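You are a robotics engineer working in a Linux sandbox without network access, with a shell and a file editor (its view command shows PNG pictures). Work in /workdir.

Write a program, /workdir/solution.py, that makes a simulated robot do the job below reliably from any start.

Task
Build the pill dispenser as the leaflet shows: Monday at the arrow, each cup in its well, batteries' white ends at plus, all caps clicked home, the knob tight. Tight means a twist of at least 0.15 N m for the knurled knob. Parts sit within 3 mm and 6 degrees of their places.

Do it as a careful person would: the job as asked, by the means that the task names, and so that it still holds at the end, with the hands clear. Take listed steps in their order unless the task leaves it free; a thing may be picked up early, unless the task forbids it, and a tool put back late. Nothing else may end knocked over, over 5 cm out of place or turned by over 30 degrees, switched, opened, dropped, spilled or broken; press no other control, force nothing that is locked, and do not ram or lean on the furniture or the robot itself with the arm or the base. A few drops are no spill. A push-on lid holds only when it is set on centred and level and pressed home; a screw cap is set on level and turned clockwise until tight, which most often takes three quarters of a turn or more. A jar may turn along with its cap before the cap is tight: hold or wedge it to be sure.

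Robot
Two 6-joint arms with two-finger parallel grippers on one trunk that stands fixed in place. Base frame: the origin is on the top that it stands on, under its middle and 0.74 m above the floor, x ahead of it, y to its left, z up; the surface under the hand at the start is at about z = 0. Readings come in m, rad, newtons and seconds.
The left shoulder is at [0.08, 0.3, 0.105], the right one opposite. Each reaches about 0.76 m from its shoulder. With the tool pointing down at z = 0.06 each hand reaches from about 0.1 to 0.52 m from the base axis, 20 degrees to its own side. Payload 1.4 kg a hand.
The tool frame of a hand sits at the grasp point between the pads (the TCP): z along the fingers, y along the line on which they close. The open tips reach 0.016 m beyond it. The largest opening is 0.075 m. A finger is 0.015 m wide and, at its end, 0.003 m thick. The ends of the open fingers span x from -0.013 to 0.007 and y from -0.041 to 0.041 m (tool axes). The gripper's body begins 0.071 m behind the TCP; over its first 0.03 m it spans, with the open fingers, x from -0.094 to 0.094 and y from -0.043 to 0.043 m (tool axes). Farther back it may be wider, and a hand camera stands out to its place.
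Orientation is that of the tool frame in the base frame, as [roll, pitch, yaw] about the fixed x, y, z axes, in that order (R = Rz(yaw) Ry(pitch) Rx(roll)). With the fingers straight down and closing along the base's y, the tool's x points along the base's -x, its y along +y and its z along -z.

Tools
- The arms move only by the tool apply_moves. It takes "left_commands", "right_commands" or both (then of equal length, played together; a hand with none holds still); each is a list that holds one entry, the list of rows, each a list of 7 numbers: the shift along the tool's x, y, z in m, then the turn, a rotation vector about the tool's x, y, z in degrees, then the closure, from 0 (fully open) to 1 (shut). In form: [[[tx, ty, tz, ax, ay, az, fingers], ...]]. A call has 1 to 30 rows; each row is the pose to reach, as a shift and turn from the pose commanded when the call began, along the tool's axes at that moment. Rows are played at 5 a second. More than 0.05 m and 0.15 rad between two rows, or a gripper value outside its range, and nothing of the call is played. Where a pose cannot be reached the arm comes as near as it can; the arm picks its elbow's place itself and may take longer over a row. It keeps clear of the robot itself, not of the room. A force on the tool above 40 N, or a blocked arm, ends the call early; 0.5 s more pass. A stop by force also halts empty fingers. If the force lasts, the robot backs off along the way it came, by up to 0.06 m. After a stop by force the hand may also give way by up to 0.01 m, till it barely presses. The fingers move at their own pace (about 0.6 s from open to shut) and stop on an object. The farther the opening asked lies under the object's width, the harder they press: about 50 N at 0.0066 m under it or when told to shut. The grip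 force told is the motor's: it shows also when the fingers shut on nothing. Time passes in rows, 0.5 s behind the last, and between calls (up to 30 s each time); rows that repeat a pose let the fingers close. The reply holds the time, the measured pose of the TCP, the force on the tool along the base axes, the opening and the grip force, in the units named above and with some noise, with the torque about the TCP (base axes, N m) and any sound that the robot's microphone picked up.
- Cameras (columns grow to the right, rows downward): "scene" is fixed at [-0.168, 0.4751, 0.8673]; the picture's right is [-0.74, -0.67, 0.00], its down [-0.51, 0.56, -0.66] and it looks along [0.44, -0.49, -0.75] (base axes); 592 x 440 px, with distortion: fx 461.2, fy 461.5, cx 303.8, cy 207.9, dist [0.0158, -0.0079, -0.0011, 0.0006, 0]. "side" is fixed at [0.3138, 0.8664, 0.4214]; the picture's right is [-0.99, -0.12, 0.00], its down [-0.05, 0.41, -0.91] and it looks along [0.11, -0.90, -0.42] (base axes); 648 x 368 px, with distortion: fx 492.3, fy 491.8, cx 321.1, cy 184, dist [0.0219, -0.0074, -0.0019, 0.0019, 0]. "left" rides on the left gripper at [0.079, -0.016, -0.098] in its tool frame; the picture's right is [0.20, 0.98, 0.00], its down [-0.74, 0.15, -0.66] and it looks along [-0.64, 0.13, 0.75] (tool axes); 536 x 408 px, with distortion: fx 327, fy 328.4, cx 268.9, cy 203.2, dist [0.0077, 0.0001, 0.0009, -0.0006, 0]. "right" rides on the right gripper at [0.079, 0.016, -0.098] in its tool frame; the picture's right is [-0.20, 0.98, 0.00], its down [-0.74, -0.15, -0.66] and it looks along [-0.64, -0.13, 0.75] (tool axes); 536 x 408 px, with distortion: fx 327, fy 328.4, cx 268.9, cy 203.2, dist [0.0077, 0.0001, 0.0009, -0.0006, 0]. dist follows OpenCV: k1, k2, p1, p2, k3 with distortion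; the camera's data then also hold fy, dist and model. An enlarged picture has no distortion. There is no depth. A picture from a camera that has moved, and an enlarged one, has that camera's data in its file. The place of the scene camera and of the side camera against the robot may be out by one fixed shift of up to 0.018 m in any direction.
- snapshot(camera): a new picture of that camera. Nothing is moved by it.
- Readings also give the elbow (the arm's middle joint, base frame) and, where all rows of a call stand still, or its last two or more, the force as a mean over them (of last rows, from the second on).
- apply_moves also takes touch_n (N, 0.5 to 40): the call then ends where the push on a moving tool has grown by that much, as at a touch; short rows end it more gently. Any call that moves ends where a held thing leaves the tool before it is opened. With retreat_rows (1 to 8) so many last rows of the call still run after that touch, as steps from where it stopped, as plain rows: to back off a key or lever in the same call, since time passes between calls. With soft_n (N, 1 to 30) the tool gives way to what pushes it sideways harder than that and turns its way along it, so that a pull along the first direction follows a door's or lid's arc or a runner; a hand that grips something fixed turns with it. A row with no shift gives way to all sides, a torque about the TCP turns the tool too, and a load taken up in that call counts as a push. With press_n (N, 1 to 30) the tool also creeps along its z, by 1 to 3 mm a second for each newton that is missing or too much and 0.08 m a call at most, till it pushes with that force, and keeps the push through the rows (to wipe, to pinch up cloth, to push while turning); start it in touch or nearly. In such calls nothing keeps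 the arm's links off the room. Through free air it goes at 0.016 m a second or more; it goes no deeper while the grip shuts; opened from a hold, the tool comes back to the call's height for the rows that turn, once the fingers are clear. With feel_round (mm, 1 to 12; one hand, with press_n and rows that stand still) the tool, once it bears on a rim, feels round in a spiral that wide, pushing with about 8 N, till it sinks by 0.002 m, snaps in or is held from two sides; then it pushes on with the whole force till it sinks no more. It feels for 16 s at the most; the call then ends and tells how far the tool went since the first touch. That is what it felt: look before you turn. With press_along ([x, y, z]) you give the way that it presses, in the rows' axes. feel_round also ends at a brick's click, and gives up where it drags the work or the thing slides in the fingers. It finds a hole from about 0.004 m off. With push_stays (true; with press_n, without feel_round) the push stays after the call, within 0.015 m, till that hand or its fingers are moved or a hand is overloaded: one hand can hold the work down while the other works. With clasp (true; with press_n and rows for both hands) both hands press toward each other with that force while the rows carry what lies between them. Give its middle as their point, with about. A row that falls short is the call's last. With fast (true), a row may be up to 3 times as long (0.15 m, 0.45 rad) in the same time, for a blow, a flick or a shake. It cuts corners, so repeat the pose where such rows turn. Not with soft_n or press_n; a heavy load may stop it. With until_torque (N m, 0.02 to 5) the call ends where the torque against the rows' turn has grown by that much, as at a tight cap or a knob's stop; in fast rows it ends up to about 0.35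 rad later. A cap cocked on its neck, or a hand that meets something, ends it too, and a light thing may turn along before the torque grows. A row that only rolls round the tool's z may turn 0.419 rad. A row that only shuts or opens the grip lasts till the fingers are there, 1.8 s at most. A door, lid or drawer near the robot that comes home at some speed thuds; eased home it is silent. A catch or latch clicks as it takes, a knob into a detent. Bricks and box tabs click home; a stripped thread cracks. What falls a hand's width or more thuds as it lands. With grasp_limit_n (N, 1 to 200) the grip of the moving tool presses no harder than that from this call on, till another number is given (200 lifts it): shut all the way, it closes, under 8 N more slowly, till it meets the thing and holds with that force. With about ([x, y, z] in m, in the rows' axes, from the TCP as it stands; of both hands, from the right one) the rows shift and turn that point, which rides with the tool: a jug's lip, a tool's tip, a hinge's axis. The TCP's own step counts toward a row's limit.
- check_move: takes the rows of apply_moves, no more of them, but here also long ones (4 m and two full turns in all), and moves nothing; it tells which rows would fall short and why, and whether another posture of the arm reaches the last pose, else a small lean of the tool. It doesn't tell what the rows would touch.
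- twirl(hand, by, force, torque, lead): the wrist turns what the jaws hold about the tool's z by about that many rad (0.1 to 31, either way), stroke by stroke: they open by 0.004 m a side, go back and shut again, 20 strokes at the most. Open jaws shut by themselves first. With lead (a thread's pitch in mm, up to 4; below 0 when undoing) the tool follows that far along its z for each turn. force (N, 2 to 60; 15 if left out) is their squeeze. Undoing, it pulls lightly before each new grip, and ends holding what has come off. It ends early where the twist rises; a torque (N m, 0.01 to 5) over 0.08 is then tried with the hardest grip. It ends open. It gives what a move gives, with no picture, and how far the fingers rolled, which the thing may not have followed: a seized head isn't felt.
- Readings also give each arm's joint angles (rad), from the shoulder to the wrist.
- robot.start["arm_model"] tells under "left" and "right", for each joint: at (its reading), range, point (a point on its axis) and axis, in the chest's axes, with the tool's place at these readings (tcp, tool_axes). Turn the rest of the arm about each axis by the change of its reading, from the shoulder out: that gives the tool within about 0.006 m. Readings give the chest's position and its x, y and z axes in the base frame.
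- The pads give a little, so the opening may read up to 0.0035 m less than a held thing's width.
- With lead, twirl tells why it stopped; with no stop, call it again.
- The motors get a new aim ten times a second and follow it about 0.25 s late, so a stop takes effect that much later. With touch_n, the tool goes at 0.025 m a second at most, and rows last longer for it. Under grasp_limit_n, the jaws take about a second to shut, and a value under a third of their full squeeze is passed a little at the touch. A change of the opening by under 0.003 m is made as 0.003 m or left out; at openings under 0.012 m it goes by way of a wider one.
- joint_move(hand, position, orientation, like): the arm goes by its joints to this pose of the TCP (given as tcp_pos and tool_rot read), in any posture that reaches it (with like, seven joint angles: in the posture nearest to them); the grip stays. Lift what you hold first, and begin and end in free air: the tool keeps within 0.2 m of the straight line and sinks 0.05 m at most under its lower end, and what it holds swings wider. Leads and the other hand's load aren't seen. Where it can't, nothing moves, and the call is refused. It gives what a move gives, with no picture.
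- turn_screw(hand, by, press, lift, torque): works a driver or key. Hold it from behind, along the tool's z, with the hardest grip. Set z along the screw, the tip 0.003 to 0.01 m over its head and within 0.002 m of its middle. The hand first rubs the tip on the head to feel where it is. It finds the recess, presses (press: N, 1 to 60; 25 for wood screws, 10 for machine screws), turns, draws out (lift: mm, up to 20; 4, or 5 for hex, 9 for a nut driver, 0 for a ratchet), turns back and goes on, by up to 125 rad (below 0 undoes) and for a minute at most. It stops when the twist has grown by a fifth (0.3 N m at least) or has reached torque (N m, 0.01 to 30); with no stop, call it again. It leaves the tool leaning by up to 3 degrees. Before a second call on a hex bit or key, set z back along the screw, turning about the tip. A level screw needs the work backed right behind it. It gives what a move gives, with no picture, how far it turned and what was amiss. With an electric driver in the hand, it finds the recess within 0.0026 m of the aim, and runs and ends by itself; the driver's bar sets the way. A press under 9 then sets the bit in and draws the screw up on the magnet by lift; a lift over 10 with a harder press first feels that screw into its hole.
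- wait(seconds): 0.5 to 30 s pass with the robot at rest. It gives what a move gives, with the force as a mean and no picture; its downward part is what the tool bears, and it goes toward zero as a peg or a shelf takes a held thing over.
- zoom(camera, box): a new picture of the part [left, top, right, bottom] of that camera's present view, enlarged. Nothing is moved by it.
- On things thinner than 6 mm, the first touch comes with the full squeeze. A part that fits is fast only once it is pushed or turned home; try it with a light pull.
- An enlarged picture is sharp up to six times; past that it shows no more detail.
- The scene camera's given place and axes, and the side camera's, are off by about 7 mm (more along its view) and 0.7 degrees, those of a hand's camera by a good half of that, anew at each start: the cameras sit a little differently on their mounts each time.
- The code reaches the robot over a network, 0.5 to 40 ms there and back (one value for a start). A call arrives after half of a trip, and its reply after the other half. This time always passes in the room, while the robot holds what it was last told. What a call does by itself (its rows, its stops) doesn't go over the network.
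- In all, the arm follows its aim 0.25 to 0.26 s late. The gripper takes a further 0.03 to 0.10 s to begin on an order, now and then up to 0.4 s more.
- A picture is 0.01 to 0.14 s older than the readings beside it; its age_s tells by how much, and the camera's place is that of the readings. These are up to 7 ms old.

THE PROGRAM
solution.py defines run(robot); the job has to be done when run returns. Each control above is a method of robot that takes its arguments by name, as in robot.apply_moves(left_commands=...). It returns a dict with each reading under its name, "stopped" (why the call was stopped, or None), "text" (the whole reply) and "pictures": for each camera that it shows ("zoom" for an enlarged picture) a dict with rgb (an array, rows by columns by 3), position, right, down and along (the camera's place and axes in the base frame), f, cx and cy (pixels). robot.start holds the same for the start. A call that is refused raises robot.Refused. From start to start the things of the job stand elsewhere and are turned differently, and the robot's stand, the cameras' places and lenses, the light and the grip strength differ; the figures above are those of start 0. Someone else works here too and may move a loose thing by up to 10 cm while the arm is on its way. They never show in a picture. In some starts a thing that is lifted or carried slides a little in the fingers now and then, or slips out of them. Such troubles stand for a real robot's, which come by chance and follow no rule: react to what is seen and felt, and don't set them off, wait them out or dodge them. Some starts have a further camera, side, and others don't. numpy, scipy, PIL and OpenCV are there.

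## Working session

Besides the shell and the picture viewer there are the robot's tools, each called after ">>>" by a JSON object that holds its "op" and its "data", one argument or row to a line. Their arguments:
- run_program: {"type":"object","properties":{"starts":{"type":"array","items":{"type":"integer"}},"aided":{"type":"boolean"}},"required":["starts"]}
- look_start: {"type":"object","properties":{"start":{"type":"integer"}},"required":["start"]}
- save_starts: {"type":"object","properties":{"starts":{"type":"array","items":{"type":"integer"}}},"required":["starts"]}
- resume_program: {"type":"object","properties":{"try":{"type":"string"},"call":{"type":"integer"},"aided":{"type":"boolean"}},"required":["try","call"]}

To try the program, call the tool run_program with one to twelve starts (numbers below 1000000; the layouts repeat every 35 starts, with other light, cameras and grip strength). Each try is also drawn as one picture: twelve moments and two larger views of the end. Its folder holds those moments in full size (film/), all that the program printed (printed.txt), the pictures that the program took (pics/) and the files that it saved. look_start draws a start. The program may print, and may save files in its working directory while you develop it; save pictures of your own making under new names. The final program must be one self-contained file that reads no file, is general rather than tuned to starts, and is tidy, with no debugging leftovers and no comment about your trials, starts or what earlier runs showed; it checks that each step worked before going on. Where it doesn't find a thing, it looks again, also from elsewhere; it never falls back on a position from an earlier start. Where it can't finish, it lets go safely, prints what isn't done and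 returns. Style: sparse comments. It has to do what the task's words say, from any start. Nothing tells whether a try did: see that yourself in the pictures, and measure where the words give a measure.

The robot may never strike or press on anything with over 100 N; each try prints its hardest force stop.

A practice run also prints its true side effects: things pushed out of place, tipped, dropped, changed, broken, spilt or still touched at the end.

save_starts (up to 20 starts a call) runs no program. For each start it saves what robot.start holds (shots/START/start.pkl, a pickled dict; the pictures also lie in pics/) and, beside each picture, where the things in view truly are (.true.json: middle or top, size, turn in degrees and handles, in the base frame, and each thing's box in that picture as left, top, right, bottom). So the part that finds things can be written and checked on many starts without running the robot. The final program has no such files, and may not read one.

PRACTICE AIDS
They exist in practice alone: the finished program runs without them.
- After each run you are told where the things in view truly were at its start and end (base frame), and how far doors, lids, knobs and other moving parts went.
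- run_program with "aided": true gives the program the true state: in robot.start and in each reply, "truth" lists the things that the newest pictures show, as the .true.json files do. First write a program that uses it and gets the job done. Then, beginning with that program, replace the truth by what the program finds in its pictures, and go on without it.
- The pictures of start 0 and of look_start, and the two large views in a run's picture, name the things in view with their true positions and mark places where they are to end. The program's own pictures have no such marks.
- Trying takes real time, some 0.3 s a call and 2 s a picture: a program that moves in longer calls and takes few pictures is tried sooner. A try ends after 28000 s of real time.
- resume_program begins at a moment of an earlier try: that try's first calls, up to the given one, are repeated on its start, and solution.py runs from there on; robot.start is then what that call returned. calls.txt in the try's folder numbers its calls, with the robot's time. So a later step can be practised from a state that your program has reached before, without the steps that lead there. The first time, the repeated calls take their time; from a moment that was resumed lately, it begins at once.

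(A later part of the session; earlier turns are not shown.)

```bash
cd /workdir && cat src/80_job.py
```

```text
# ---------------------------------------------------------------- the job

TIGHT = 0.25
PITCH = 1.25 * MM
TRIES = 9


class Handler(Searcher):
    """Picks parts up and puts them down."""

    def __init__(self, robot):
        super().__init__(robot)
        self.aimed = None  # the arm that is at work and the pose that it makes for

    def lower(self, arm, T, heights, free=False):
        """Steps down through these heights above T; tells whether it got through them untouched."""
        for height in heights:
            short = arm.glide(shift(z=height) @ T, free=free)
            if free and short[2] < -5 * MM and not arm.cut_short:
                short = arm.glide(shift(z=height - 2 * MM) @ T, free=True) + 2 * MM
            if arm.cut_short or short[2] < (-5 if free else -3.2) * MM:
                return False
        return True

    def approach(self, arm, T, height):
        """Comes down through free air to that height above T."""
        start = (arm.pose - T)[2, 3] - height
        steps = np.r_[np.arange(start, 0.018, -0.025), [step for step in (0.009, 0.004) if step < start - MM], 0] + height
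        if not self.lower(arm, T, steps, free=True):
            raise Trouble('something is in the way')

    @staticmethod
    def centre(arm, T, heights, tolerance):
        """Sinks in small steps, which keep the joints from sticking, till the tool is right over T."""
        for height in heights:
            miss = norm(arm.glide(shift(z=height) @ T, free=True)[:2])
            if miss < tolerance:
                break
        if miss > 4 * MM:
            raise Trouble("the hand doesn't get to its place")

    def rise(self, arm, least):
        """Goes straight up or, where the arm can't, lifts its shoulder."""
        try:
            arm.glide(self.above(arm, arm.pose, least, arm.gap))
        except NoWay:
            arm.play(arm.rows_to(arm.q - [0, least / norm((arm.pose[:3, 3] - arm.foot)[:2]), 0, 0, 0, 0]))

    def sight_part(self, arm, part, mm, height):
        """Looks at a part that is to be gripped; returns its pose as this arm has to reckon with it."""
        thing = self.base if part.home else part.carrier or part
        guess = shift(z=height) @ thing.pose
        view = arm.view(thing.hull(guess, 3 * mm * MM + 4 * MM))
        degrees = 0.01 if not thing.turns else 1 if part is self.cover else mm
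        fit = self.refit(arm, [view], thing, guess, mm, degrees, min(mm, 3))
        if fit.count < 20:
            raise Trouble(f'the {thing.name} is hidden')
        if fit.score < 0.28:
            raise Lost(thing)
        thing.place = levelled(fit.T, thing.place[2, 3])
        if part.carrier and self.refit(arm, [view], part, fit.T @ shift(z=STAND), 2, 0.01).score < 0.18:
            part.place, part.carrier = thing.place, None
            raise Lost(part)
        return shift(z=(fit.T - thing.place)[2, 3]) @ part.pose

    @staticmethod
    def shut(arm, part, width, slack=2.5 * MM):
        arm.play([arm.q])
        arm.set_gap(0, grasp_limit_n=part.squeeze)
        if abs(arm.gap - width + 1.2 * MM) > slack:
            raise Trouble('missed the ' + part.name)

    @staticmethod
    def squared(part, pose, hand):
        """The pose that a part takes when the pads have turned it to face them."""
        axis, pinch = hand[:3, 1], shift(*apply(hand, PINCH))
        sides = np.r_[pose[:3, :2].T, -pose[:3, :2].T] if part.ways else unit(axis[None] * [1, 1, 0])
        turn = np.cross(sides[(sides @ axis).argmax()], axis)
        return nudged(pinch, np.r_[0, 0, 0, unit(turn) * np.arcsin(norm(turn))]) @ inv(pinch) @ pose

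    def grasp(self, arm, part, makeshift=None):
        G, gap, width = makeshift or (grasps(part)[arm.choice[1:]], opening(part), part.width)
        self.aimed = arm, part.pose @ G
        self.travel(arm, self.above(arm, part.pose @ G, HOVER, gap), gap)
        pose = self.sight_part(arm, part, 6, 0)
        self.approach(arm, pose @ G, min(part.height - part.tip, 0.016) + 0.004)
        pose = self.sight_part(arm, part, 2.1, (pose - part.pose)[2, 3])
        self.approach(arm, pose @ G, 1.5 * MM)
        self.centre(arm, pose @ G, np.array([1, 0.5, 0]) * MM, 1 * MM)
        self.shut(arm, part, width, (5 if makeshift else 2.5) * MM)
        view = arm.view(part.hull(pose, 0.02 if makeshift else 0.008))
        if makeshift:
            pose = self.squared(part, pose, view.hand)
        pose = shift(*-(inv(view.hand) @ pose)[1, 3] * view.hand[:3, 1]) @ pose
        degrees = 0.01 if not part.turns else 0.7 if part is self.cover else 2
        fit = self.refit(arm, [view], part, pose, 2 if makeshift else 0.3, degrees, 0.3)
        arm.load, arm.grip, part.carrier = part, inv(view.hand) @ fit.T, None

    def put_down(self, arm, pose):
        part, T = arm.load, pose @ inv(arm.grip)
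        self.travel(arm, self.above(arm, T, HOVER, arm.gap))
        self.sight_grip(arm, arm.view(part.hull(arm.pose @ arm.grip, 0.012)))
        T = pose @ inv(arm.grip)
        self.approach(arm, T, 0.01)
        self.lower(arm, T, np.arange(7.5, -13, -2.5) * MM)
        part.place = levelled(arm.pose @ arm.grip)
        self.let_go(arm, 22 * MM)

    def let_go(self, arm, spare):
        arm.play([arm.q])
        arm.load = None
        arm.set_gap(min(arm.gap + 1 * MM + spare, OPEN))
        self.rise(arm, HOVER)

    def take_anyhow(self, part):
        """Takes a part, or keeps it, in a grip that only does for moving it to a better place."""
        arm = self.holder(part)
        if not arm:
            arm, *makeshift = self.makeshift_move(part)
            self.grasp(arm, part, makeshift)
        arm.choice = None
        self.rise(arm, HOVER)

    def fetch(self, part):
        """Takes a part in a grip that also does for its seat; returns the arm and the part's place on its host."""
        for _ in range(5):
            arm = self.holder(part)
            if arm and arm.choice is None:
                self.put_down(arm, self.resting_place(arm))
            if part is self.cover and not self.holder(part):
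                self.inspect(part)
            if part is self.washer and not (part.carrier or self.holder(part)):
                part.tip = -1.5 * MM  # off its stand, it is pinched with the fingertips on what it lies on
            try:
                arm, target, final = self.next_move(part)
            except NoWay:
                if part is self.washer:
                    raise
                self.take_anyhow(part)
                continue
            if arm.load is None:
                self.grasp(arm, part)
                self.rise(arm, HOVER)
            if final:
                return arm, target
            self.put_down(arm, target)
        raise Trouble('no grip brings the ' + part.name + ' to its seat')

    def back_off(self):
        """Lifts both hands clear of what they were at."""
        for arm in self.arms:
            if arm.load and arm.load.home:
                arm.load = None
            if self.headroom(arm, arm.q) < 0:
                arm.play([arm.q], None if arm.load or arm.gap < 5 * MM else min(arm.gap + 8 * MM, OPEN))
                self.rise(arm, HOVER)


class Job(Handler):
    """Puts the parts together."""

    def sight_host(self, arm, views, host, guess, mm):
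        """Fits what a part is built onto; returns its pose as this arm has to reckon with it."""
        fit = self.refit(arm, views, host, guess, mm, 1.5 if host is self.base else 3, 3 if mm > 2 else 1)
        if fit.count < 40:
            return guess
        if fit.score < 0.25:
            raise Lost(self.base)
        if host is not self.base:
            play = (4.5 if host is not self.cover else 1) * DEG
            host.place = host.seat @ flat(0, 0, np.clip(yaw_of(inv(self.base.pose) @ fit.T), -play, play))
        self.base.place = levelled(fit.T if host is self.base else fit.T @ inv(host.place))
        return fit.T

    def sight_seat(self, arm, target, seat, mm):
        """Looks at the held part and its host; returns the seat's pose."""
        part = arm.load
        both = np.r_[part.hull(seat, 0.02), part.hull(arm.pose @ arm.grip, 0.005)]
        views = [arm.view()] + ([arm.view(both)] if part.radius < 0.05 else [])
        self.sight_grip(arm, views[-1])
        return self.sight_host(arm, views, part.host, levelled(seat, seat[2, 3]) @ inv(target), mm) @ target

    def insert(self, arm, target):
        """Brings the held part down into its seat; returns the seat's pose."""
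        part = arm.load
        seat = part.host.pose @ target
        self.aimed = arm, self.seat_grip(part, seat) @ grasps(part)[arm.choice[1:]]
        self.travel(arm, self.above(arm, seat @ inv(arm.grip), self.lift_over(part), arm.gap))
        seat = self.sight_seat(arm, target, seat, 4)
        # What a single camera misjudges is distance, so later tries go nearer and farther.
        for farther in np.array([0, 0, 1.8, -1.8, 3.5, -3.5]) * MM:
            self.approach(arm, seat @ inv(arm.grip), part.entry + 0.004)
            seat = self.sight_seat(arm, target, seat, 1.5)
            T = shift(*farther * unit(arm.pose[:2, 0])) @ seat @ inv(arm.grip)
            self.centre(arm, T, np.array([3, 2.5, 2, 1.5]) * MM + part.entry, 0.55 * MM)
            self.lower(arm, T, np.arange(part.entry - 1 * MM, part.proud - 7 * MM, -2.5 * MM))
            if part is self.cover and self.height_over(arm, seat) < 9 * MM:
                self.wiggle(arm, seat)
            if self.is_seated(arm, seat):
                seat = self.sight_seat(arm, target, seat, 1)
                if self.is_seated(arm, seat) and (not part.snaps or self.snap(arm)):
                    return seat
            arm.glide(shift(z=part.entry + 0.012) @ T)
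        arm.choice = None
        raise Trouble(f"the {part.name} doesn't go in")

    def wiggle(self, arm, seat):
        """Turns the held part to and fro under a light push, so that its tab drops between the keys."""
        for turns in ((0, 4), (4, -4), (-4, 0)):
            height = self.height_over(arm, seat) - 1 * MM
            arm.follow(seat @ flat(0, 0, np.linspace(*turns, 9) * DEG, height) @ inv(arm.grip), force=4)

    @staticmethod
    def height_over(arm, seat):
        return (inv(seat) @ arm.pose @ arm.grip)[2, 3]

    def is_seated(self, arm, seat):
        part, off = arm.load, (inv(seat) @ arm.pose @ arm.grip)[:3, 3]
        return norm(off[:2]) < 4.5 * MM and -6 * MM < off[2] < part.proud + (3.5 if part.snaps else 2.5) * MM

    def snap(self, arm):
        clicks = arm.clicks
        for force in (12, 18, 25, 32):
            arm.push(force)
            if arm.clicks > clicks:
                return True
        return False

    def shows_at(self, arm, view, part, pose, least):
        fit = self.refit(arm, [view], part, pose, 1.5, 2 if part.turns else 0.01, 1.5)
        return fit.score > least and norm(between(pose, fit.T)[:3]) < 4.5 * MM

    def is_there(self, part):
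        """Whether a fresh look shows a part at its place on the base."""
        place = inv(self.base.pose) @ part.pose
        arm, view = self.look_at(part)
        return self.shows_at(arm, view, part, self.sight_host(arm, [view], self.base, self.base.pose, 4) @ place, 0.3)

    def stays(self, arm, part, seat):
        """Whether a part that was let go is seen in its seat, by this hand or in a second look."""
        return self.shows_at(arm, arm.view(part.hull(seat, 0.02)), part, seat, 0.4) or self.is_there(part)

    def look_in_seat(self, part):
        """Looks for a part that was lost over its seat. All but the washer are taken out again, to be set in properly."""
        seat = part.host.pose @ part.seat @ shift(z=0 if part is self.washer else part.proud)
        if part.place is not None and norm((part.place - seat)[:2, 3]) < 0.03:
            part.place = seat
            if self.is_there(part):
                self.lost.discard(part)
                if part is self.washer:
                    part.place, part.home = part.seat, True

    def fit_in(self, part):
        self.locate(self.base)
        if part in self.lost:
            self.look_in_seat(part)
        if part.home:
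            return
        self.locate(part.carrier or part)
        arm, target = self.fetch(part)
        seat = self.insert(arm, target)
        part.place, part.home = target, True
        if part is self.knob:
            part.place = target @ shift(z=part.proud)
            return
        self.let_go(arm, 8 * MM)
        if not part.snaps and not self.stays(arm, part, seat):
            part.place, part.home = levelled(seat), False
            raise Lost(part)

    def tighten(self, knob):
        """Turns the knob home stroke by stroke, about the stud whatever the tool's tilt, till it twice resists."""
        arm = self.holder(knob)
        if not arm:
            self.locate(self.base)
            costs = self.seat_costs(knob)
            choice = np.unravel_index(costs.argmin(), costs.shape)
            arm = self.arms[choice[0]]
            arm.choice = choice
            self.give_way(arm)
            self.grasp(arm, knob)
        gap, held = opening(knob, 12 * MM), arm.pose @ arm.grip
        proud, turns = (knob.place - knob.seat)[2, 3], np.arange(-12, 13) * 0.12
        poses = levelled(held, held[2, 3] - proud) @ flat(0, 0, turns) @ inv(arm.grip)
        fine = np.isfinite(self.effort(arm, shift(z=proud) @ poses, 0.02, gap, self.obstacles()))
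        low, high = 13 - np.argmin(np.r_[fine[12::-1], False]), 11 + np.argmin(np.r_[fine[12:], False])
        poses, stroke, stops = poses[min(low, 10):max(high, 14) + 1], poses[min(low, 10):12], 0
        for _ in range(70):
            before = arm.pose
            arm.follow(shift(z=proud) @ stroke[::-1], force=3, until_torque=TIGHT)
            proud = max(proud - PITCH * abs(yaw_of(arm.pose @ inv(before))) / (2 * np.pi), 0)
            knob.place, stops = knob.seat @ shift(z=proud), stops + 1 if arm.stopped else 0
            if stops == 2:
                self.let_go(arm, 12 * MM)
                return
            at = abs(yaw_of(poses @ inv(arm.pose))).argmin()
            arm.play([arm.q])
            arm.set_gap(gap)
            arm.follow(shift(z=proud) @ poses[[*range(at, len(poses)), -1]], free=True)
            self.shut(arm, knob, knob.width)
            stroke = poses[:-1]
        raise Trouble("the knob doesn't get tight")

    def persist(self, step, *parts):
        """Does a step, and where it fails tries again from fresh looks; returns the last trouble if all tries fail."""
        troubles = []
        for arm in self.arms:
            arm.shunned = []
        while len(troubles) < TRIES and sum(isinstance(trouble, Missing) for trouble in troubles) < 3:
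            try:
                if troubles:
                    self.recover(troubles[-1], regrip=len(troubles) % 3 == 0)
                self.aimed = None
                return step(*parts)
            except (Trouble, self.robot.Refused, ValueError) as error:
                troubles.append(error)
        return troubles[-1]

    def recover(self, trouble, regrip):
        if isinstance(trouble, Lost):
            self.lost.add(trouble.part)
        elif self.aimed:
            self.aimed[0].shunned.append((self.aimed[1], 0.5))
        self.back_off()
        for arm in self.arms:
            if regrip:
                arm.choice = None

    def steps(self):
        """What is to be done, as (words, method, parts)."""
        yield 'find the parts', self.survey, ()
        for part in self.parts:
            yield 'fit the ' + part.name, self.fit_in, (part,)
            if part is self.knob:
                yield 'tighten the knob', self.tighten, (part,)

    def stand_down(self):
        """Puts down what is still held and takes the hands away."""
        self.back_off()
        for arm in self.arms:
            if arm.load:
                self.give_way(arm)
                self.put_down(arm, self.resting_place(arm))
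        for arm in self.arms:
            self.rest(arm)


def run(robot):
    job = Job(robot)
    steps = list(job.steps())
    for number, (_, step, parts) in enumerate(steps):
        if trouble := job.persist(step, *parts):
            print(f'Gave up, as {trouble}. Not done:', ', '.join(words for words, _, _ in steps[number:]))
            break
    if trouble := job.persist(job.stand_down):
        print(f'The hands are not clear, as {trouble}.')
```

```bash
cd /workdir && cat src/60_plan.py
```

```text
# ---------------------------------------------------------------- planning

YAWS = np.arange(36) * 10 * DEG
TILTS = np.array([-36, -28, -20, -10, 0, 6, 12, 20, 28, 36, 44, 52]) * DEG
PINCH = np.array([0, 0, 0.011])  # where the pads meet a part, in the tool frame
MARGIN = 0.02
HOVER = 0.045
SPINDLE = 0.1


def grasps(part):
    """Poses of the tool on a part, by yaw and tilt."""
    G = tool((0, 0, 0), YAWS[:, None], TILTS)
    height = part.tip + 5 * MM + 3 * MM * abs(np.sin(TILTS))
    return shift(z=height) @ G @ shift(*-PINCH)


def opening(part, spare=22 * MM):
    return min(part.width + (min(spare, 11 * MM) if part.carrier else spare), OPEN)


def makeshift_grasps(part):
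    """Yields grips that only do for moving a part: poses of the tool, their costs, the opening and the width held."""
    sides = [(90, part.width, part.length), (0, part.length, part.width)] if part.ways else [(0, part.width, part.width)]
    for (side, width, length), skew in itertools.product(sides, (0, -10, 10, -20, 20, -40, 40) if part.ways else (0,)):
        slope, reach = np.tan(abs(skew) * DEG), length / 2 - 8 * MM
        gap = width * np.hypot(1, slope) + 12 * MM * slope + 11 * MM
        if gap > OPEN + MM or width / 2 * slope > length / 2 - 2 * MM:
            continue
        yaws = side * DEG + np.array([0, np.pi]) if part.ways else YAWS
        offsets = (0, -reach, reach) if part.length > part.width and reach > 0 else (0,)
        leans = np.array([0, -1, 1]) * min(15 * DEG, 9 * MM / gap) * (part.radius < 0.06)
        yaw, offset, tilt, lean = (a.ravel() for a in np.meshgrid(yaws, offsets, TILTS, leans))
        height = np.maximum(part.tip, (gap / 2 + 3 * MM) * abs(lean)) + 5 * MM + 3 * MM * abs(np.sin(tilt))
        G = flat(0, 0, yaw, height) @ tool(vector(offset, 0, 0), skew * DEG, tilt) @ frame(rx(lean)) @ shift(*-PINCH)
        yield G, 0.4 * slope + 8 * abs(offset) + abs(lean) + tilt ** 2, min(gap, OPEN), width


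class Planner:
    """Knows where things are, and finds grips, views and ways that keep clear of them."""

    def __init__(self, robot):
        self.robot = robot
        self.arms = [Arm(robot, 'left'), Arm(robot, 'right')]
        self.base, self.parts = leaflet_steps()
        self.cover, self.washer, self.knob = self.parts[-4:-1]
        self.stand = self.washer.carrier = washer_stand()
        self.bench, self.room = None, MOUNTINGS
        self.random = np.random.default_rng(0)

    def other(self, arm):
        return self.arms[arm is self.arms[0]]

    def holder(self, part):
        return next((arm for arm in self.arms if arm.load is part), None)

    def things(self, without=()):
        """The solids of all that is known to stand on the table."""
        left_out = [*without, *(arm.load for arm in self.arms if arm.load)]
        known = [p for p in [self.base, self.stand, *self.parts] if p.pose is not None and not p.on(*left_out)]
        return [solid for part in known for solid in placed(part.solids, part.pose)]

    def whole(self, part):
        """The solids of a part and of all that is on it."""
        if part is self.washer.carrier:
            return part.solids + placed(self.washer.solids, shift(z=STAND))
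        return part.solids + [s for p in self.parts if p.home and p.host is part for s in placed(self.whole(p), p.place)]

    def obstacles(self, without=()):
        return self.room + self.things(without)

    def headroom(self, arm, q):
        """How far the hand and its load are above the heights at which moved things might stand."""
        centres, radii = arm.balls(q, OPEN, self.load_balls(arm))
        spindle = 0 if self.base.place is None else norm((centres - self.base.pose[:3, 3])[..., :2]) - radii
        return (centres[..., 2] - radii - np.clip(SPINDLE + 0.11 - spindle, 0.06, SPINDLE + 0.005)).min(-1)

    def clearance(self, arm, q, gap, solids, load=None, other=None, berth=0.022):
        """The least distance of an arm and its load from the solids, itself and the other arm."""
        centres, radii = arm.balls(q, gap, load)
        least = distance_to(solids, centres, 0.09) - radii
        least[..., -9] = 1
        least[..., BULK] = np.minimum(least, centres[..., 2] - radii)[..., BULK]
        other_arm = self.other(arm)
        far, sizes = other_arm.balls(other_arm.q if other is None else other, OPEN)
        if abs(far[:, 1] - centres[..., 1].mean()).min() < 0.7:
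            apart = np.sqrt(np.maximum((centres ** 2).sum(-1)[..., None] + (far ** 2).sum(-1) - 2 * centres @ far.T, 0))
            least = np.minimum(least, (apart - sizes).min(-1) - radii - berth)
        own = norm(centres[..., :-9, None, :] - centres[..., None, -9:-7, :]).min(-1) - radii[:-9] - 0.03
        return np.minimum(least.min(-1), own.min(-1))

    @staticmethod
    def load_balls(arm):
        return None if arm.load is None else np.c_[apply(arm.grip, arm.load.balls[:, :3]), arm.load.balls[:, 3]]

    def route(self, arm, goal, gap):
        """Corners, in joint space, of a short way to the goal."""
        ends = np.array([arm.aim, goal])
        clear = partial(self.clearance, arm, gap=gap, solids=self.obstacles() + BERTH, load=self.load_balls(arm))
        end_poses, end_room, end_height = arm.pose_at(ends), clear(ends), self.headroom(arm, ends)

        def passable(a, b):
            q = arm.rows_to(b, a, step=0.015)
            away = arm.pose_at(q)[:, None, :3, 3] - end_poses[:, :3, 3]
            high = self.headroom(arm, q) >= np.minimum((end_height + 0.7 * norm(away[..., :2])).min(1) - 0.012, 0)
            return (high.all() and np.isfinite(arm.reluctance(arm.pose_at(q[norm(away[:, 0]) > 0.02]))).all()
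                    and (clear(q) >= np.minimum((end_room + 0.2 * norm(away)).min(1), MARGIN) - 3 * MM).all())

        if passable(*ends):
            return [goal]
        lifts = np.array([[0, 0, 0, 0, 0, 0], [0, 0, -0.1, 0, 0, 0], [0, 0, -0.2, 0, 0, 0], [0, -0.1, -0.1, 0, 0, 0]])
        raised = arm.joints_for(shift(z=np.array([0, 0.02, 0.04, 0.07])[:, None]) @ end_poses)
        raised = (raised[..., None, :] + lifts).reshape(-1, 6)[2 * len(lifts):]
        folded = vector(np.linspace(ends[0, 0], goal[0], 3)[:, None], [-0.2, -0.55], [1.7, 1.9], 1.35, np.pi / 2, 0)
        for boldness in (0.3, 0.6, 1.0, 1.4, 1.8):
            share = np.clip(self.random.uniform(-0.4, 1.4, (500, 1)), 0, 1)
            q = ends[0] + share * (goal - ends[0]) + self.random.normal(0, boldness, (500, 6)) * [0.15, 0.3, 0.3, 0.25, 0.06, 0.3]
            q = np.r_[raised, folded.reshape(-1, 6), q]
            q = q[(arm.room(q) > 0.04) & (skeleton(arm.side, q)[1][:, 2, 2] < -0.5)]
            nodes = np.r_[ends, q[(clear(q) > 0.75 * MARGIN) & (self.headroom(arm, q) > 0)][:70]]
            lengths = norm((nodes[:, None] - nodes) * [1, 1, 1, 0.8, 0.8, 0.3]) + 0.1
            lengths[0, 1] = lengths[1, 0] = np.inf
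            tried = set()
            for _ in range(150):
                before = shortest_path(lengths, indices=0, return_predecessors=True)[1]
                way = [1]
                while way[-1] > 0:
                    way.append(before[way[-1]])
                if way[-1] < 0:
                    break
                for a, b in zip(way, way[1:]):
                    if (a, b) not in tried and not passable(nodes[b], nodes[a]):
                        lengths[a, b] = lengths[b, a] = np.inf
                        break
                    tried.add((a, b))
                else:
                    return nodes[way[-2::-1]]
        raise NoWay('no clear way')

    def above(self, arm, T, least, gap):
        """The lowest pose over T, at least that far up, that has headroom; else the best that the arm reaches."""
        heights = least + np.arange(-4, 12) * 0.008
        poses = shift(z=heights) @ T
        q = arm.joints_for(poses)
        fine = (arm.room(q) > 0.03) & np.isfinite(arm.reluctance(poses))
        if not fine.any():
            raise NoWay('out of reach')
        heights, poses, q = heights[fine], poses[fine], q[fine]
        clear = self.clearance(arm, q, gap, self.obstacles() + BERTH, self.load_balls(arm))
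        merit = 10 * np.minimum(heights, least) + 4 * np.minimum(clear, 0.004) + np.minimum(self.headroom(arm, q), 0.004)
        return poses[merit.argmax()]

    def travel(self, arm, T, gap=None):
        for _ in range(5):
            corners = [arm.aim, *self.route(arm, arm.joints_for(T), max(arm.gap, gap or 0))]
            rows = np.concatenate([[*arm.rows_to(b, a), b] for a, b in zip(corners, corners[1:])])
            checked = rows[np.unique(np.linspace(0, len(rows) - 1, 30).round().astype(int))]
            refused = [row for row in arm.refusals(checked, gap) if row >= min(2, len(checked) - 1)]
            if not refused:
                arm.play(rows, gap)
                if arm.cut_short:
                    raise Trouble('stopped on the way')
                return
            barred = arm.pose_at(checked[refused[0]])
            if norm((barred - arm.pose)[:3, 3]) > 0.03 or not self.withdraw(arm):
                arm.shunned.append((barred, np.inf))
        raise NoWay('no way past the robot itself')

    def withdraw(self, arm):
        """Moves a cramped hand a little up and out from the robot, if there is room."""
        q = arm.joints_for(shift(*0.025 * (UP + unit((arm.pose[:3, 3] - arm.foot) * [1, 1, 0]))) @ arm.pose)
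        free = arm.room(q) > 0.03 and self.clearance(arm, q, arm.gap, self.obstacles(), self.load_balls(arm)) > 0
        if free:
            arm.play(arm.rows_to(q))
        return free and not arm.cut_short

    def rest_pose(self, arm):
        """Folded, and turned as far from the work as the room allows."""
        heading = arm.side * np.arange(0 if self.bench is None else 70, -21, -10) * DEG
        T = tool(arm.foot + vector(0.25 * np.cos(heading), 0.25 * np.sin(heading), 0.17), heading, 15 * DEG)
        room = self.clearance(arm, arm.joints_for(T), OPEN, self.room)
        return T[np.argmax(np.minimum(room, 0.03))]

    def rest(self, arm):
        T = self.rest_pose(arm)
        if norm(between(arm.pose, T)[:3]) > 0.03:
            self.travel(arm, T)

    def give_way(self, arm):
        self.rest(self.other(arm))

    def effort(self, arm, T, lift, gap, solids, berth=0.022):
        """How awkward it is to come down from `lift` to each of the poses T; inf where the arm can't."""
        q = arm.joints_for(shift(z=np.array([0, 0.4, 1])[:, None] * lift) @ T.reshape(-1, 4, 4))
        room, cost = arm.room(q).min(0), np.full(q.shape[1], np.inf)
        ok = np.flatnonzero(room > 0.045)
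        if len(ok):
            other = self.other(arm)
            clear = self.clearance(arm, q[:, ok], gap, solids, None, other.joints_for(self.rest_pose(other)), berth).min(0)
            centres, radii = arm.balls(q[:, ok], gap)
            near = (distance_to(BERTH, centres, 0.08) - radii)[..., :-9].min((0, 2))
            cramp = np.maximum(q[0, ok, 2] - 2.0, 0) + 25 * np.maximum(0.015 - near, 0)
            cost[ok] = np.where(clear > 0, 0.06 / room[ok] + 0.003 / (abs(clear) + 0.002) + cramp, np.inf)
        return cost.reshape(T.shape[:-2]) + arm.reluctance(T)

    def permits(self, arm, T, lift, gap):
        """Asks the robot whether it would come down to T and push there, also from a little nearer to itself."""
        way = shift(z=np.array([1, 0.66, 0.33, 0]) * lift) @ T
        q, nearer = arm.joints_for(np.array([way, shift(*6 * MM * unit(arm.foot - T[:3, 3])) @ way]))
        rows = np.r_[np.linspace(arm.aim, q[0], 20), q[1:], q[-1:] + arm.give(q[-1], 3), nearer[::-1]]
        refused = [row for row in arm.refusals(rows, gap) if row >= 19]
        only_just = bool(refused) and refused[0] >= 24
        if not refused or only_just and arm.reluctance(T) > 0:
            return True
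        arm.shunned.append((T, 0.7 if only_just else np.inf))
        return False

    def grip_costs(self, part, pose, lift, spare):
        """Costs by arm, yaw and tilt of holding the part at this pose."""
        costs = np.full((2, len(YAWS), len(TILTS)), np.inf)
        yaws = np.arange(9, 45, 36 // (part.ways or 36)) % 36
        T, solids = pose @ grasps(part)[yaws], self.obstacles([part])
        for k, arm in enumerate(self.arms):
            costs[k, yaws] = self.effort(arm, T, lift, opening(part, spare), solids) + 2.5 * (TILTS - 4 * DEG) ** 2
        return costs

    @staticmethod
    def lift_over(part):
        """How far above its seat a part has to come in."""
        threaded = not part.seat[:2, 3].any()
        return SPINDLE + 0.014 - part.seat[2, 3] if threaded else HOVER

    @staticmethod
    def seat_grip(part, seat):
        """Where the part is let go: fingers that reach below it can't bring it all the way down."""
        return seat @ shift(z=max(2 * MM - part.tip, 0))

    def seat_costs(self, part):
        costs = self.grip_costs(part, self.seat_grip(part, part.host.pose @ part.seat), self.lift_over(part), 8 * MM)
        return np.max([np.roll(costs, k, 1) for k in range(-3, 4)], 0) if part is self.knob else costs

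    def free_spots(self, part):
        """Places on the table where the part can be put down for a new grip, the roomiest near its seat first."""
        spots = vector(*np.meshgrid(np.arange(0.12, 0.5, 0.025), np.arange(-0.6, 0.6, 0.025)), 0.006).reshape(-1, 3)
        room = distance_to(self.obstacles([part]) + BERTH, spots, part.radius + 0.06) - part.radius
        cost = norm(spots - part.host.pose[:3, 3]) + 0.5 * norm(spots - part.pose[:3, 3]) - 4 * room
        chosen = []
        for spot in spots[np.argsort(cost)][room[np.argsort(cost)] > 0.018]:
            if all(norm(spot - earlier) > 0.06 for earlier in chosen):
                chosen.append(spot)
        return chosen[:16]

    def cheapest_move(self, part):
        """The arm, its grip and where the part goes: onto its seat if one grip will do, else onto a free spot."""
        holder = self.holder(part)
        if holder:
            taking = np.full((2, len(YAWS), len(TILTS)), np.inf)
            taking[holder.choice] = 0
        else:
            taking = self.grip_costs(part, part.pose, HOVER, 22 * MM)
        placing = self.seat_costs(part)
        steps = np.arange(0, 36, 36 // (part.turns or 36))
        turned = np.array([np.roll(placing, -k, 1) for k in steps])
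        total = taking + turned
        k, arm, yaw, tilt = np.unravel_index(total.argmin(), total.shape)
        best = total.min(), arm, yaw, tilt, part.seat @ flat(0, 0, YAWS[steps[k]]), True
        if best[0] > 2.6 and part is not self.washer:
            later = turned.min(0)
            turns = np.arange(0, 9 if part.ways == 4 else 36, 3 if part.ways else 36)
            for spot, turn in itertools.product(self.free_spots(part), turns):
                pose = flat(spot[0], spot[1], YAWS[turn])
                there = self.grip_costs(part, pose, HOVER, 22 * MM)
                for k in range(1 if part.ways else 36):
                    rolled = np.roll(there, -k, 1)
                    total = taking + rolled + (rolled + later).min() + 1.0
                    if total.min() < best[0]:
                        best = (total.min(), *np.unravel_index(total.argmin(), total.shape), pose @ flat(0, 0, YAWS[k]), False)
        cost, *choice, target, final = best
        if not np.isfinite(cost):
            raise NoWay('no grip reaches the ' + part.name)
        return tuple(choice), target, final

    def next_move(self, part):
        """The cheapest move that the robot permits: the arm, where the part goes and whether that is its seat."""
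        for _ in range(40):
            choice, target, final = self.cheapest_move(part)
            arm, G, gap = self.arms[choice[0]], grasps(part)[choice[1:]], opening(part)
            self.give_way(arm)
            end, lift = (self.seat_grip(part, part.host.pose @ target), self.lift_over(part)) if final else (target, HOVER)
            if (arm.load or self.permits(arm, part.pose @ G, HOVER, gap)) and self.permits(arm, end @ G, lift, gap):
                arm.choice = choice
                return arm, target, final
        raise NoWay('no grip reaches the ' + part.name)

    def makeshift_move(self, part):
        """The arm, the grip, its opening and its width for a part that lies too near the robot for a proper grip."""
        solids, options = [solid for solid in self.obstacles([part]) if solid not in FEET], []
        for arm, (G, costs, gap, width) in itertools.product(self.arms, makeshift_grasps(part)):
            costs = costs + self.effort(arm, part.pose @ G, 0.03, gap, solids, -0.01)
            options += [(cost, arm, pose, gap, width) for cost, pose in zip(costs, G) if np.isfinite(cost)]
        first = min(options, key=lambda option: option[0], default=[0, None])[1]
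        for _, arm, G, gap, width in sorted(options, key=lambda option: (option[1] is not first, option[0]))[:400]:
            self.give_way(arm)
            if self.permits(arm, part.pose @ G, 0.03, gap):
                return arm, G, gap, width
        raise NoWay('no grip reaches the ' + part.name)

    def resting_place(self, arm):
        """A pose on the table in which the arm can put its load down as it holds it."""
        part = arm.load
        spots = np.array(self.free_spots(part))
        poses = flat(spots[:, :1], spots[:, 1:2], YAWS)
        costs = self.effort(arm, poses @ inv(arm.grip), HOVER, opening(part), self.obstacles() + BERTH)
        costs += 0.05 * np.arange(len(spots))[:, None]
        if not np.isfinite(costs).any():
            raise NoWay('no place to put the ' + part.name + ' down')
        return poses[np.unravel_index(costs.argmin(), costs.shape)]

    def viewpoints(self, arm, point, distances, tilts=(-15, 0, 10, 20, 30), leans=(0,)):
        """Poses of the tool from which its camera looks at the point, and their costs."""
        yaw, tilt, lean, distance = (a.ravel() for a in np.meshgrid(np.arange(-100, 101, 20), tilts, leans, distances))
        T = tool((0, 0, 0), arm.heading(point) + yaw * DEG, tilt * DEG) @ frame(rx(lean * DEG))
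        camera = T @ arm.mount()
        T[:, :3, 3] = point - camera[:, :3, 3] - distance[:, None] * (camera[:, :3, :3] @ unit(np.array([0, -0.3, 1])))
        q = arm.joints_for(T)
        keep = (arm.room(q) > 0.06) & (abs(q[:, 0]) < 1.9) & (T[:, 0, 3] > 0.06)
        T, q, distance = T[keep], q[keep], distance[keep]
        if not len(T):
            return T, distance
        other = self.other(arm)
        keep = self.clearance(arm, q, OPEN, self.obstacles() + BERTH, self.load_balls(arm),
                              other.joints_for(self.rest_pose(other))) > MARGIN
        keep &= (self.headroom(arm, q) > 0) & np.isfinite(arm.reluctance(T))
        slant = 1 - unit(apply(T, arm.mount()[:3, 3]) - point)[:, 2]
        return T[keep], (5 * distance + 2 * slant + 0.05 / arm.room(q))[keep]
```

```bash
cd /workdir && cat src/70_watch.py src/75_search.py
```

```text
# ---------------------------------------------------------------- looking

class Watcher(Planner):
    """Keeps the places of things, and the arms' errors, up to date from pictures."""

    def __init__(self, robot):
        super().__init__(robot)
        self.marks = []  # (name, pose) of a large part for each spell in which it stood still
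        self.sightings = []  # (arm, mark, joint angles, pose before the camera, doubt)

    def scenery(self, arm, part):
        """What may hide a part from this arm's camera."""
        held = [] if arm.load in (None, part) else placed(arm.load.solids, arm.pose @ arm.grip)
        return self.things([part]) + held + placed(LEAFLET, self.bench)

    def without_arms(self, view):
        for arm in self.arms:
            for centre, radius in zip(*arm.balls(arm.q, arm.gap)):
                if view.depth(centre) > 0.15:
                    view.hide(centre[None], 0.8 * radius)
        return view

    def learn(self):
        """Fits the arms' errors and the marks' poses to all sightings; returns how badly each one fits."""
        who, marks, q, seen, doubts = map(np.array, zip(*self.sightings))
        whiten = np.linalg.inv(np.linalg.cholesky(doubts))

        def misses(x):
            poses, drifts = np.empty_like(seen), []
            for k, arm in enumerate(self.arms):
                bias = USUAL + SPREAD * x[17 * k:17 * k + 17]
                poses[who == k] = arm.pose_at(q[who == k], bias) @ arm.mount(bias) @ seen[who == k]
                drifts += list(arm.drift(bias) / (2.5 * MM))
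            off = whiten @ between(flat(*x[34:].reshape(-1, 3)[marks].T), poses)[..., None]
            return np.r_[off.ravel(), x[:34], drifts]

        start = [(arm.bias - USUAL) / SPREAD for arm in self.arms] + [np.r_[T[:2, 3], yaw_of(T)] for _, T in self.marks]
        best = least_squares(misses, np.concatenate(start), method='lm', x_scale='jac', max_nfev=600)
        for k, arm in enumerate(self.arms):
            arm.bias = USUAL + SPREAD * best.x[17 * k:17 * k + 17]
        self.marks = [(name, flat(*x)) for (name, _), x in zip(self.marks, best.x[34:].reshape(-1, 3))]
        return norm(best.fun[:6 * len(q)].reshape(-1, 6))

    def note(self, arm, view, part, fit):
        """Takes a fit of a large part as a sighting; one that doesn't agree with the earlier ones starts a new spell."""
        spells = [k for k, (name, _) in enumerate(self.marks) if name == part.name]
        doubt = fit.doubt + leeway(fit.T, view.hand, [0.4] * 3, [0.12] * 3)
        before = [a.bias for a in self.arms]
        for mark in spells[-1:] + [len(self.marks)]:
            marks = list(self.marks)
            self.marks += [(part.name, levelled(fit.T))] * (mark == len(marks))
            self.sightings.append((self.arms.index(arm), mark, view.q, inv(view.T) @ fit.T, doubt))
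            if self.learn().max() < 6:
                part.place = self.marks[mark][1]
                return True
            self.sightings.pop()
            self.marks, self.arms[0].bias, self.arms[1].bias = marks, *before
        return False

    def calibrate(self, arm, mark):
        """Learns the errors of the arm's readings from several views of one large part; returns the views."""
        self.give_way(arm)
        views, good = [], 0
        while good < 6 and len(views) < 10:
            T, cost = self.viewpoints(arm, apply(mark.pose, mark.corners.mean(0)), (0.22, 0.28, 0.35, 0.45),
                                      (-15, 0, 10, 20, 30, 45, 60), (-20, 0, 20))
            if not len(T):
                return views
            cost += T[:, 2, 2] > -0.8
            if views:
                apart = norm((arm.joints_for(T)[:, None] - [view.q for view in views]) * [1, 1, 1, 1.5, 2, 0.7]).min(1)
                cost -= 2 * np.minimum(apart, 1.2)
            self.travel(arm, T[cost.argmin()])
            picture = arm.view().picture
            if len(arm.finger_views) < 5:
                arm.find_fingers(picture)
            views.append(self.without_arms(arm.view_of(picture)))
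            fit = self.relocate(arm, views[-1], mark, 0.07 if len(views) < 3 else 0.03)
            good += fit.score > 0.5 and self.note(arm, views[-1], mark, fit)
        if good < 4:
            raise Trouble(f'the {mark.name} is not seen well enough')
        return views

    def relocate(self, arm, view, part, reach):
        solids, around = self.whole(part), self.scenery(arm, part)
        best = Fit([], solids, part.pose, np.eye(6))
        for _, T in slide(view, solids, part.pose @ flat(0, 0, np.array([0, -8, 8]) * DEG), reach, around, 2):
            doubt = leeway(T, view.T, [2] * 3, [5] * 3) + leeway(T, T, [20, 20, 10], [1, 1, 10])
            fit = Fit([view], solids, T, doubt, around, 14)
            best = max(best, Fit([view], solids, T, doubt, around, 8, fit.T), key=lambda fit: fit.score)
        return best

    def refit(self, arm, views, part, guess, mm, degrees, height=0.2):
        """Fits a part that stands on the table or in its seat, about as far off its guessed place as that."""
        solids, around, view = self.whole(part), self.scenery(arm, part), views[0]
        doubt = leeway(guess, view.hand, [0.6] * 3, [0.25] * 3) + leeway(guess, guess, [mm, mm, height], [0.1, 0.1, degrees])
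        starts = [guess]
        if mm > 2:
            turns = np.array([0, -1, 1])[:3 if degrees > 3 else 1] * degrees * DEG
            starts += [T for _, T in slide(view, solids, guess @ flat(0, 0, turns), 2.5 * mm * MM, around)]
        fits = [Fit(views, solids, guess, doubt, around, 12, start) for start in starts]
        return Fit(views, solids, guess, doubt, around, 6, max(fits, key=lambda fit: fit.score).T)

    def refit_grip(self, arm, view, mm, degrees):
        """Fits the held part in the hand."""
        part, around = arm.load, self.scenery(arm, arm.load)
        guess, pinch = view.hand @ arm.grip, view.hand @ shift(*PINCH)
        doubt = leeway(guess, pinch, [mm, 0.3, mm], [0.3, degrees, 0.3])
        doubt += leeway(guess, guess, [0] * 3, [0, 0, degrees if part.turns and not part.ways else 0.5])
        starts = [guess]
        if mm > 1:
            swung = pinch @ frame(ry(np.array([0, -1, 1, -2, 2]) * degrees * DEG)) @ inv(pinch) @ guess
            starts += [T for _, T in slide(view, part.solids, swung, 2.5 * mm * MM, around, 2)]
        fits = [Fit([view], part.solids, guess, doubt, around, 12, start) for start in starts]
        return Fit([view], part.solids, guess, doubt, around, 6, max(fits, key=lambda fit: fit.score).T)

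    def sight_grip(self, arm, view):
        """Follows the held part in the fingers; a slide is believed only where the picture clearly shows it."""
        firm, slid = self.refit_grip(arm, view, 0.4, 0.5), self.refit_grip(arm, view, 3, 6)
        arm.grip = inv(view.hand) @ (slid if slid.score > max(firm.score + 0.15, 0.4) else firm).T

    def look_at(self, part):
        """A steep view of a part from a free hand."""
        middle, options = apply(part.pose, part.corners.mean(0)), []
        for arm in (arm for arm in self.arms if arm.load is None):
            T, cost = self.viewpoints(arm, middle, (0.22, 0.27, 0.33, 0.42), (-30, -15, 0, 15, 30), (-20, 0, 20))
            options += [(cost[k] + 0.2 * self.random.random(), arm, T[k]) for k in np.argsort(cost)[:3]]
        for _, arm, T in sorted(options, key=lambda option: option[0]):
            try:
                self.give_way(arm)
                self.travel(arm, T, 0.004)
                return arm, self.without_arms(arm.view(part.hull(part.pose, 0.04)))
            except NoWay:
                continue
        raise NoWay('no view of the ' + part.name)

    def inspect(self, part):
        """Fixes the place of a large part; the cover's yaw shows in its window and tab alone."""
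        arm, view = self.look_at(part)
        fit = self.relocate(arm, view, part, 0.045)
        if part is self.cover and fit.score > 0.25:
            turned = fit.T @ flat(0, 0, np.arange(0, 360, 4) * DEG)
            for vote, T in slide(view, window_and_tab(), turned, 4 * MM, placed(part.solids[:4], fit.T)):
                fit = self.refit(arm, [view], part, frame(T[:3, :3], fit.T[:3, 3]), 1.5, 3)
        if fit.score < 0.33:
            raise Lost(part)
        part.place = levelled(fit.T, part.place[2, 3])



SURE, LIKELY = 0.5, 0.33


class Searcher(Watcher):
    """Finds things whose place is not known."""

    def __init__(self, robot):
        super().__init__(robot)
        self.lost = set()
        self.fixed_cameras = {camera: picture['rgb'].shape[1::-1] for camera, picture in robot.start['pictures'].items()
                              if camera in ('scene', 'side')}

    def overview(self, camera):
        """A picture from a fixed camera."""
        reply = self.robot.zoom(camera=camera, box=[0, 0, *self.fixed_cameras[camera]])
        return self.without_arms(View(reply['pictures']['zoom']))

    def find_bench(self, view):
        """Places the bench by its leaflet, with slack for the fixed camera's error."""
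        poses = flat(*np.meshgrid([0.42, 0.52, 0.62], np.arange(-0.5, 0.51, 0.1))).reshape(-1, 4, 4)
        fits = [Fit([view], LEAFLET, T, leeway(T, T, [30, 30, 0.2], [0.1, 0.1, 3]) + leeway(T, view.T, [5] * 3, [0.5] * 3),
                    reach=10) for _, T in slide(view, LEAFLET, poses, 0.08, keep=6)]
        best = max(fits, key=lambda fit: fit.score * np.sqrt(fit.count), default=None)
        if best is not None and best.score > 0.45:
            self.bench = levelled(best.T)
            self.room = MOUNTINGS + placed(BENCH, self.bench)
            self.room += [solid for y in (-0.03, 0.03) for solid in placed(LEAFLET, self.bench @ shift(-0.035, y))]

    def refit_bench(self, views):
        views = [view for view in views if len(Edges(view, LEAFLET, self.bench)) > 25]
        doubt, T = leeway(self.bench, self.bench, [20, 20, 0.5], [0.05, 0.05, 2]), self.bench
        for reach in (24, 16, 8):
            fit = Fit(views, LEAFLET, self.bench, doubt, reach=reach, start=T)
            T = fit.T
        if fit.score > 0.35:
            self.bench = levelled(T)
            self.room = MOUNTINGS + placed(BENCH, self.bench)

    def table(self):
        """Points of the table on which parts may lie, and how likely each is to hold one."""
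        grid = vector(*np.meshgrid(np.arange(-0.53, 0.15, 0.03), np.arange(-0.52, 0.57, 0.03)), 0.015).reshape(-1, 3)
        cells = apply(self.bench, grid)
        inner = (abs(grid[:, :2] - [-0.2, 0.02]) < [0.26, 0.47]).all(1)
        free = distance_to(MOUNTINGS + placed(BENCH, self.bench), cells, 0.01) > 0
        return cells[free], np.where(inner, 1.0, 0.25)[free]

    def shown(self, view, cells):
        """Which cells a view shows well."""
        sight_lines = cells + np.linspace(0.05, 0.6, 12)[:, None, None] * (view.eye - cells)
        free = distance_to(MOUNTINGS + placed(LEAFLET, self.bench), sight_lines, 0.02).min(0) > 0.005
        return free & self.in_sight(view, apply(inv(view.T), cells), view.eye - cells) & view.shows(view.pixel(cells), 0)

    @staticmethod
    def in_sight(lens, local, away):
        share = (lens.f * local[..., :2] / np.maximum(local[..., 2:], 1e-3) + lens.centre) / lens.size
        beside_fingers = abs(share[..., 0] - 0.5) > 0.9 * (share[..., 1] - 0.25)
        return (abs(share - 0.5) < 0.44).all(-1) & beside_fingers & (norm(away) < 0.55) & (unit(away)[..., 2] > 0.5)

    def sweep(self, cells, weights):
        """Yields views from the free hands, each time of the weightiest cells that have not been seen yet."""
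        closeness = np.exp(-(norm(cells[:, None] - cells) / 0.12) ** 2)
        arm = None
        while weights.sum() > 1:
            aim = (closeness @ weights * (weights > 0)).argmax()
            options = []
            for seer in (seer for seer in self.arms if seer.load is None):
                T, cost = self.viewpoints(seer, cells[aim], (0.25, 0.32, 0.4, 0.5), (-30, -15, 0, 15), (-20, 0, 20))
                if len(T):
                    camera = T @ seer.mount()
                    seen = self.in_sight(Camera(seer.lens, np.eye(4)), apply(inv(camera), cells), camera[:, None, :3, 3] - cells)
                    cost = 0.3 * cost - seen @ weights / (closeness[aim] @ weights) + 0.15 * self.random.random(len(T))
                    options.append((cost.min() + 0.4 * (seer is not arm), seer, T[cost.argmin()]))
            weights = weights * (1 - 0.7 * closeness[aim])
            if options:
                _, arm, T = min(options, key=lambda option: option[0])
                try:
                    self.give_way(arm)
                    self.travel(arm, T, 0.004)
                except NoWay:
                    continue
                view = self.without_arms(arm.view())
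                weights = weights * ~self.shown(view, cells)
                yield view

    def examine(self, view, part, point):
        """Tries the part with its patch at that point; returns how well it fits, and its pose."""
        _, radius, middle = part.patch
        count = int(min(1500 * part.radius, 35) / part.turns) + 1 if part.turns else 1
        poses = flat(*point[:2], np.arange(count) / count * 2 * np.pi / max(part.turns, 1), point[2]) @ shift(*-middle)
        solids, around, finds = self.whole(part), self.things([part]), [(0.0, None)]
        for vote, T in slide(view, solids, poses, 0.65 * radius, around, 2):
            if vote > 0.15:
                doubt = leeway(T, T, [8, 8, 0.2], [0.1, 0.1, 6 * bool(part.turns) + 0.01])
                fit = Fit([view], solids, T, doubt + leeway(T, view.T, [1] * 3, [0.3] * 3), around, 6)
                whole = view.shows(view.pixel(apply(fit.T, part.corners))).mean()
                finds.append((fit.score * min(whole / 0.85, 1) * colour_match(view, part, fit.T), levelled(fit.T, T[2, 3])))
        return max(finds, key=lambda find: find[0])

    def plausible(self, view, middle, level, footprint):
        """Whether there is room to stand on that level, and nothing known is between the camera and `middle`."""
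        solids = MOUNTINGS + placed(BENCH, self.bench) + self.things()
        sight_line = middle + np.linspace(0.003, 0.3, 100)[:, None] * unit(view.eye - middle)
        free = distance_to(solids, np.r_[vector(*footprint.T[:2], level + 2 * MM), sight_line], 0.01).min() > 0
        if level > MM:
            return free and distance_to(solids, vector(*middle[:2], level - MM), 0.01) < 0
        return free and (abs(apply(inv(self.bench), middle)[:2] - [-0.2, 0.02]) < [0.38, 0.62]).all()

    def allot(self, finds, parts):
        """Shares the sites of the finds out among the parts so that they fit best in all; returns the least score."""
        sites, best = [], {}
        for score, name, T, view in sorted(finds, key=lambda find: -find[0]):
            part = next((part for part in parts if part.name == name), None)
            if part and self.plausible(view, apply(T, part.patch[2]), T[2, 3], apply(T, 0.7 * part.balls[:, :3])):
                near = [k for k, site in enumerate(sites) if norm(site - T[:2, 3]) < 0.028]
                sites += [] if near else [T[:2, 3]]
                best.setdefault((near[0] if near else len(sites) - 1, name), (score, T))
        table = np.array([[best.get((k, part.name), [0])[0] for k in range(len(sites) + len(parts))] for part in parts])
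        rows, columns = linear_sum_assignment(table, maximize=True)
        for part, k in zip(parts, columns):
            part.place = best.get((k, part.name), (0, None))[1]
        return table[rows, columns].min()

    def spot(self, views, parts, levels=(0.0,)):
        """Looks for these parts in one view after the other, and returns the views; those not found get no place."""
        groups = [[part for part in parts if (part.radius > 0.06) == large] for large in (True, False)]
        finds, used = [], []
        for view in views:
            least = 1
            used.append(view)
            for part in parts:
                part.place = None
            for group in filter(None, groups):
                for part, level in itertools.product({part.name: part for part in group}.values(), levels):
                    settled = [apply(T, part.patch[2]) for score, name, T, _ in finds if name == part.name and score > 0.65]
                    points = [p for p in patches(view, part.patch, level) if self.plausible(view, p, level, p[None])
                              and all(norm(p - earlier) > 1.2 * part.patch[1] for earlier in settled)]
                    for point in points[:3] if part.radius < 0.06 or not settled else []:
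                        score, T = self.examine(view, part, point)
                        finds += [(score, part.name, T, view)] * int(score > LIKELY)
                least = min(least, self.allot(finds, group))
            if least > SURE:
                break
        return used

    def find(self, part):
        """Looks for one part round its last place, also on top of wide things; failing that, for all loose parts."""
        cells, weights = self.table()
        near = 0 if part.place is None else norm(cells[:, :2] - part.place[:2, 3]) < 0.12 + part.radius / 2
        tops = {round(s.T[2, 3] + s.z[1], 3) for s in self.things([part]) if s.reach > 0.04 + part.radius and not s.bore}
        overviews = map(self.overview, self.fixed_cameras if part is self.base else ())
        self.spot(itertools.chain(overviews, self.sweep(cells, 0.1 * weights + near)), [part], {0.0, STAND} | tops)
        if part.place is None and part is not self.base:
            self.spot(self.sweep(cells, weights), self.loose_parts())
        if part.place is None:
            raise Missing(f'the {part.name} is not to be found')

    def locate(self, part):
        """Finds a part again if it was missed."""
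        if part in self.lost or part.place is None:
            self.find(part)
            self.lost.discard(part)
            if part is self.base:
                self.inspect(part)

    def loose_parts(self):
        return [part.carrier or part for part in self.parts if not part.home and not self.holder(part)]

    def survey(self):
        """Finds the bench and the base, learns the arms' errors there, and finds the parts."""
        for camera in [*self.fixed_cameras] * 2:
            if self.bench is None:
                self.find_bench(self.overview(camera))
            for arm in self.arms:
                self.rest(arm)
        if self.bench is None:
            raise Trouble('the leaflet is not to be found')
        self.find(self.base)
        album, (cells, weights) = {arm: self.calibrate(arm, self.base) for arm in self.arms}, self.table()
        for arm, views in album.items():
            for view in views:
                view.T = arm.pose_at(view.q) @ arm.mount()
                weights = weights * (1 - 0.7 * self.shown(view, cells))
        self.refit_bench(self.spot(itertools.chain(*album.values(), self.sweep(cells, weights)), self.loose_parts()))
```

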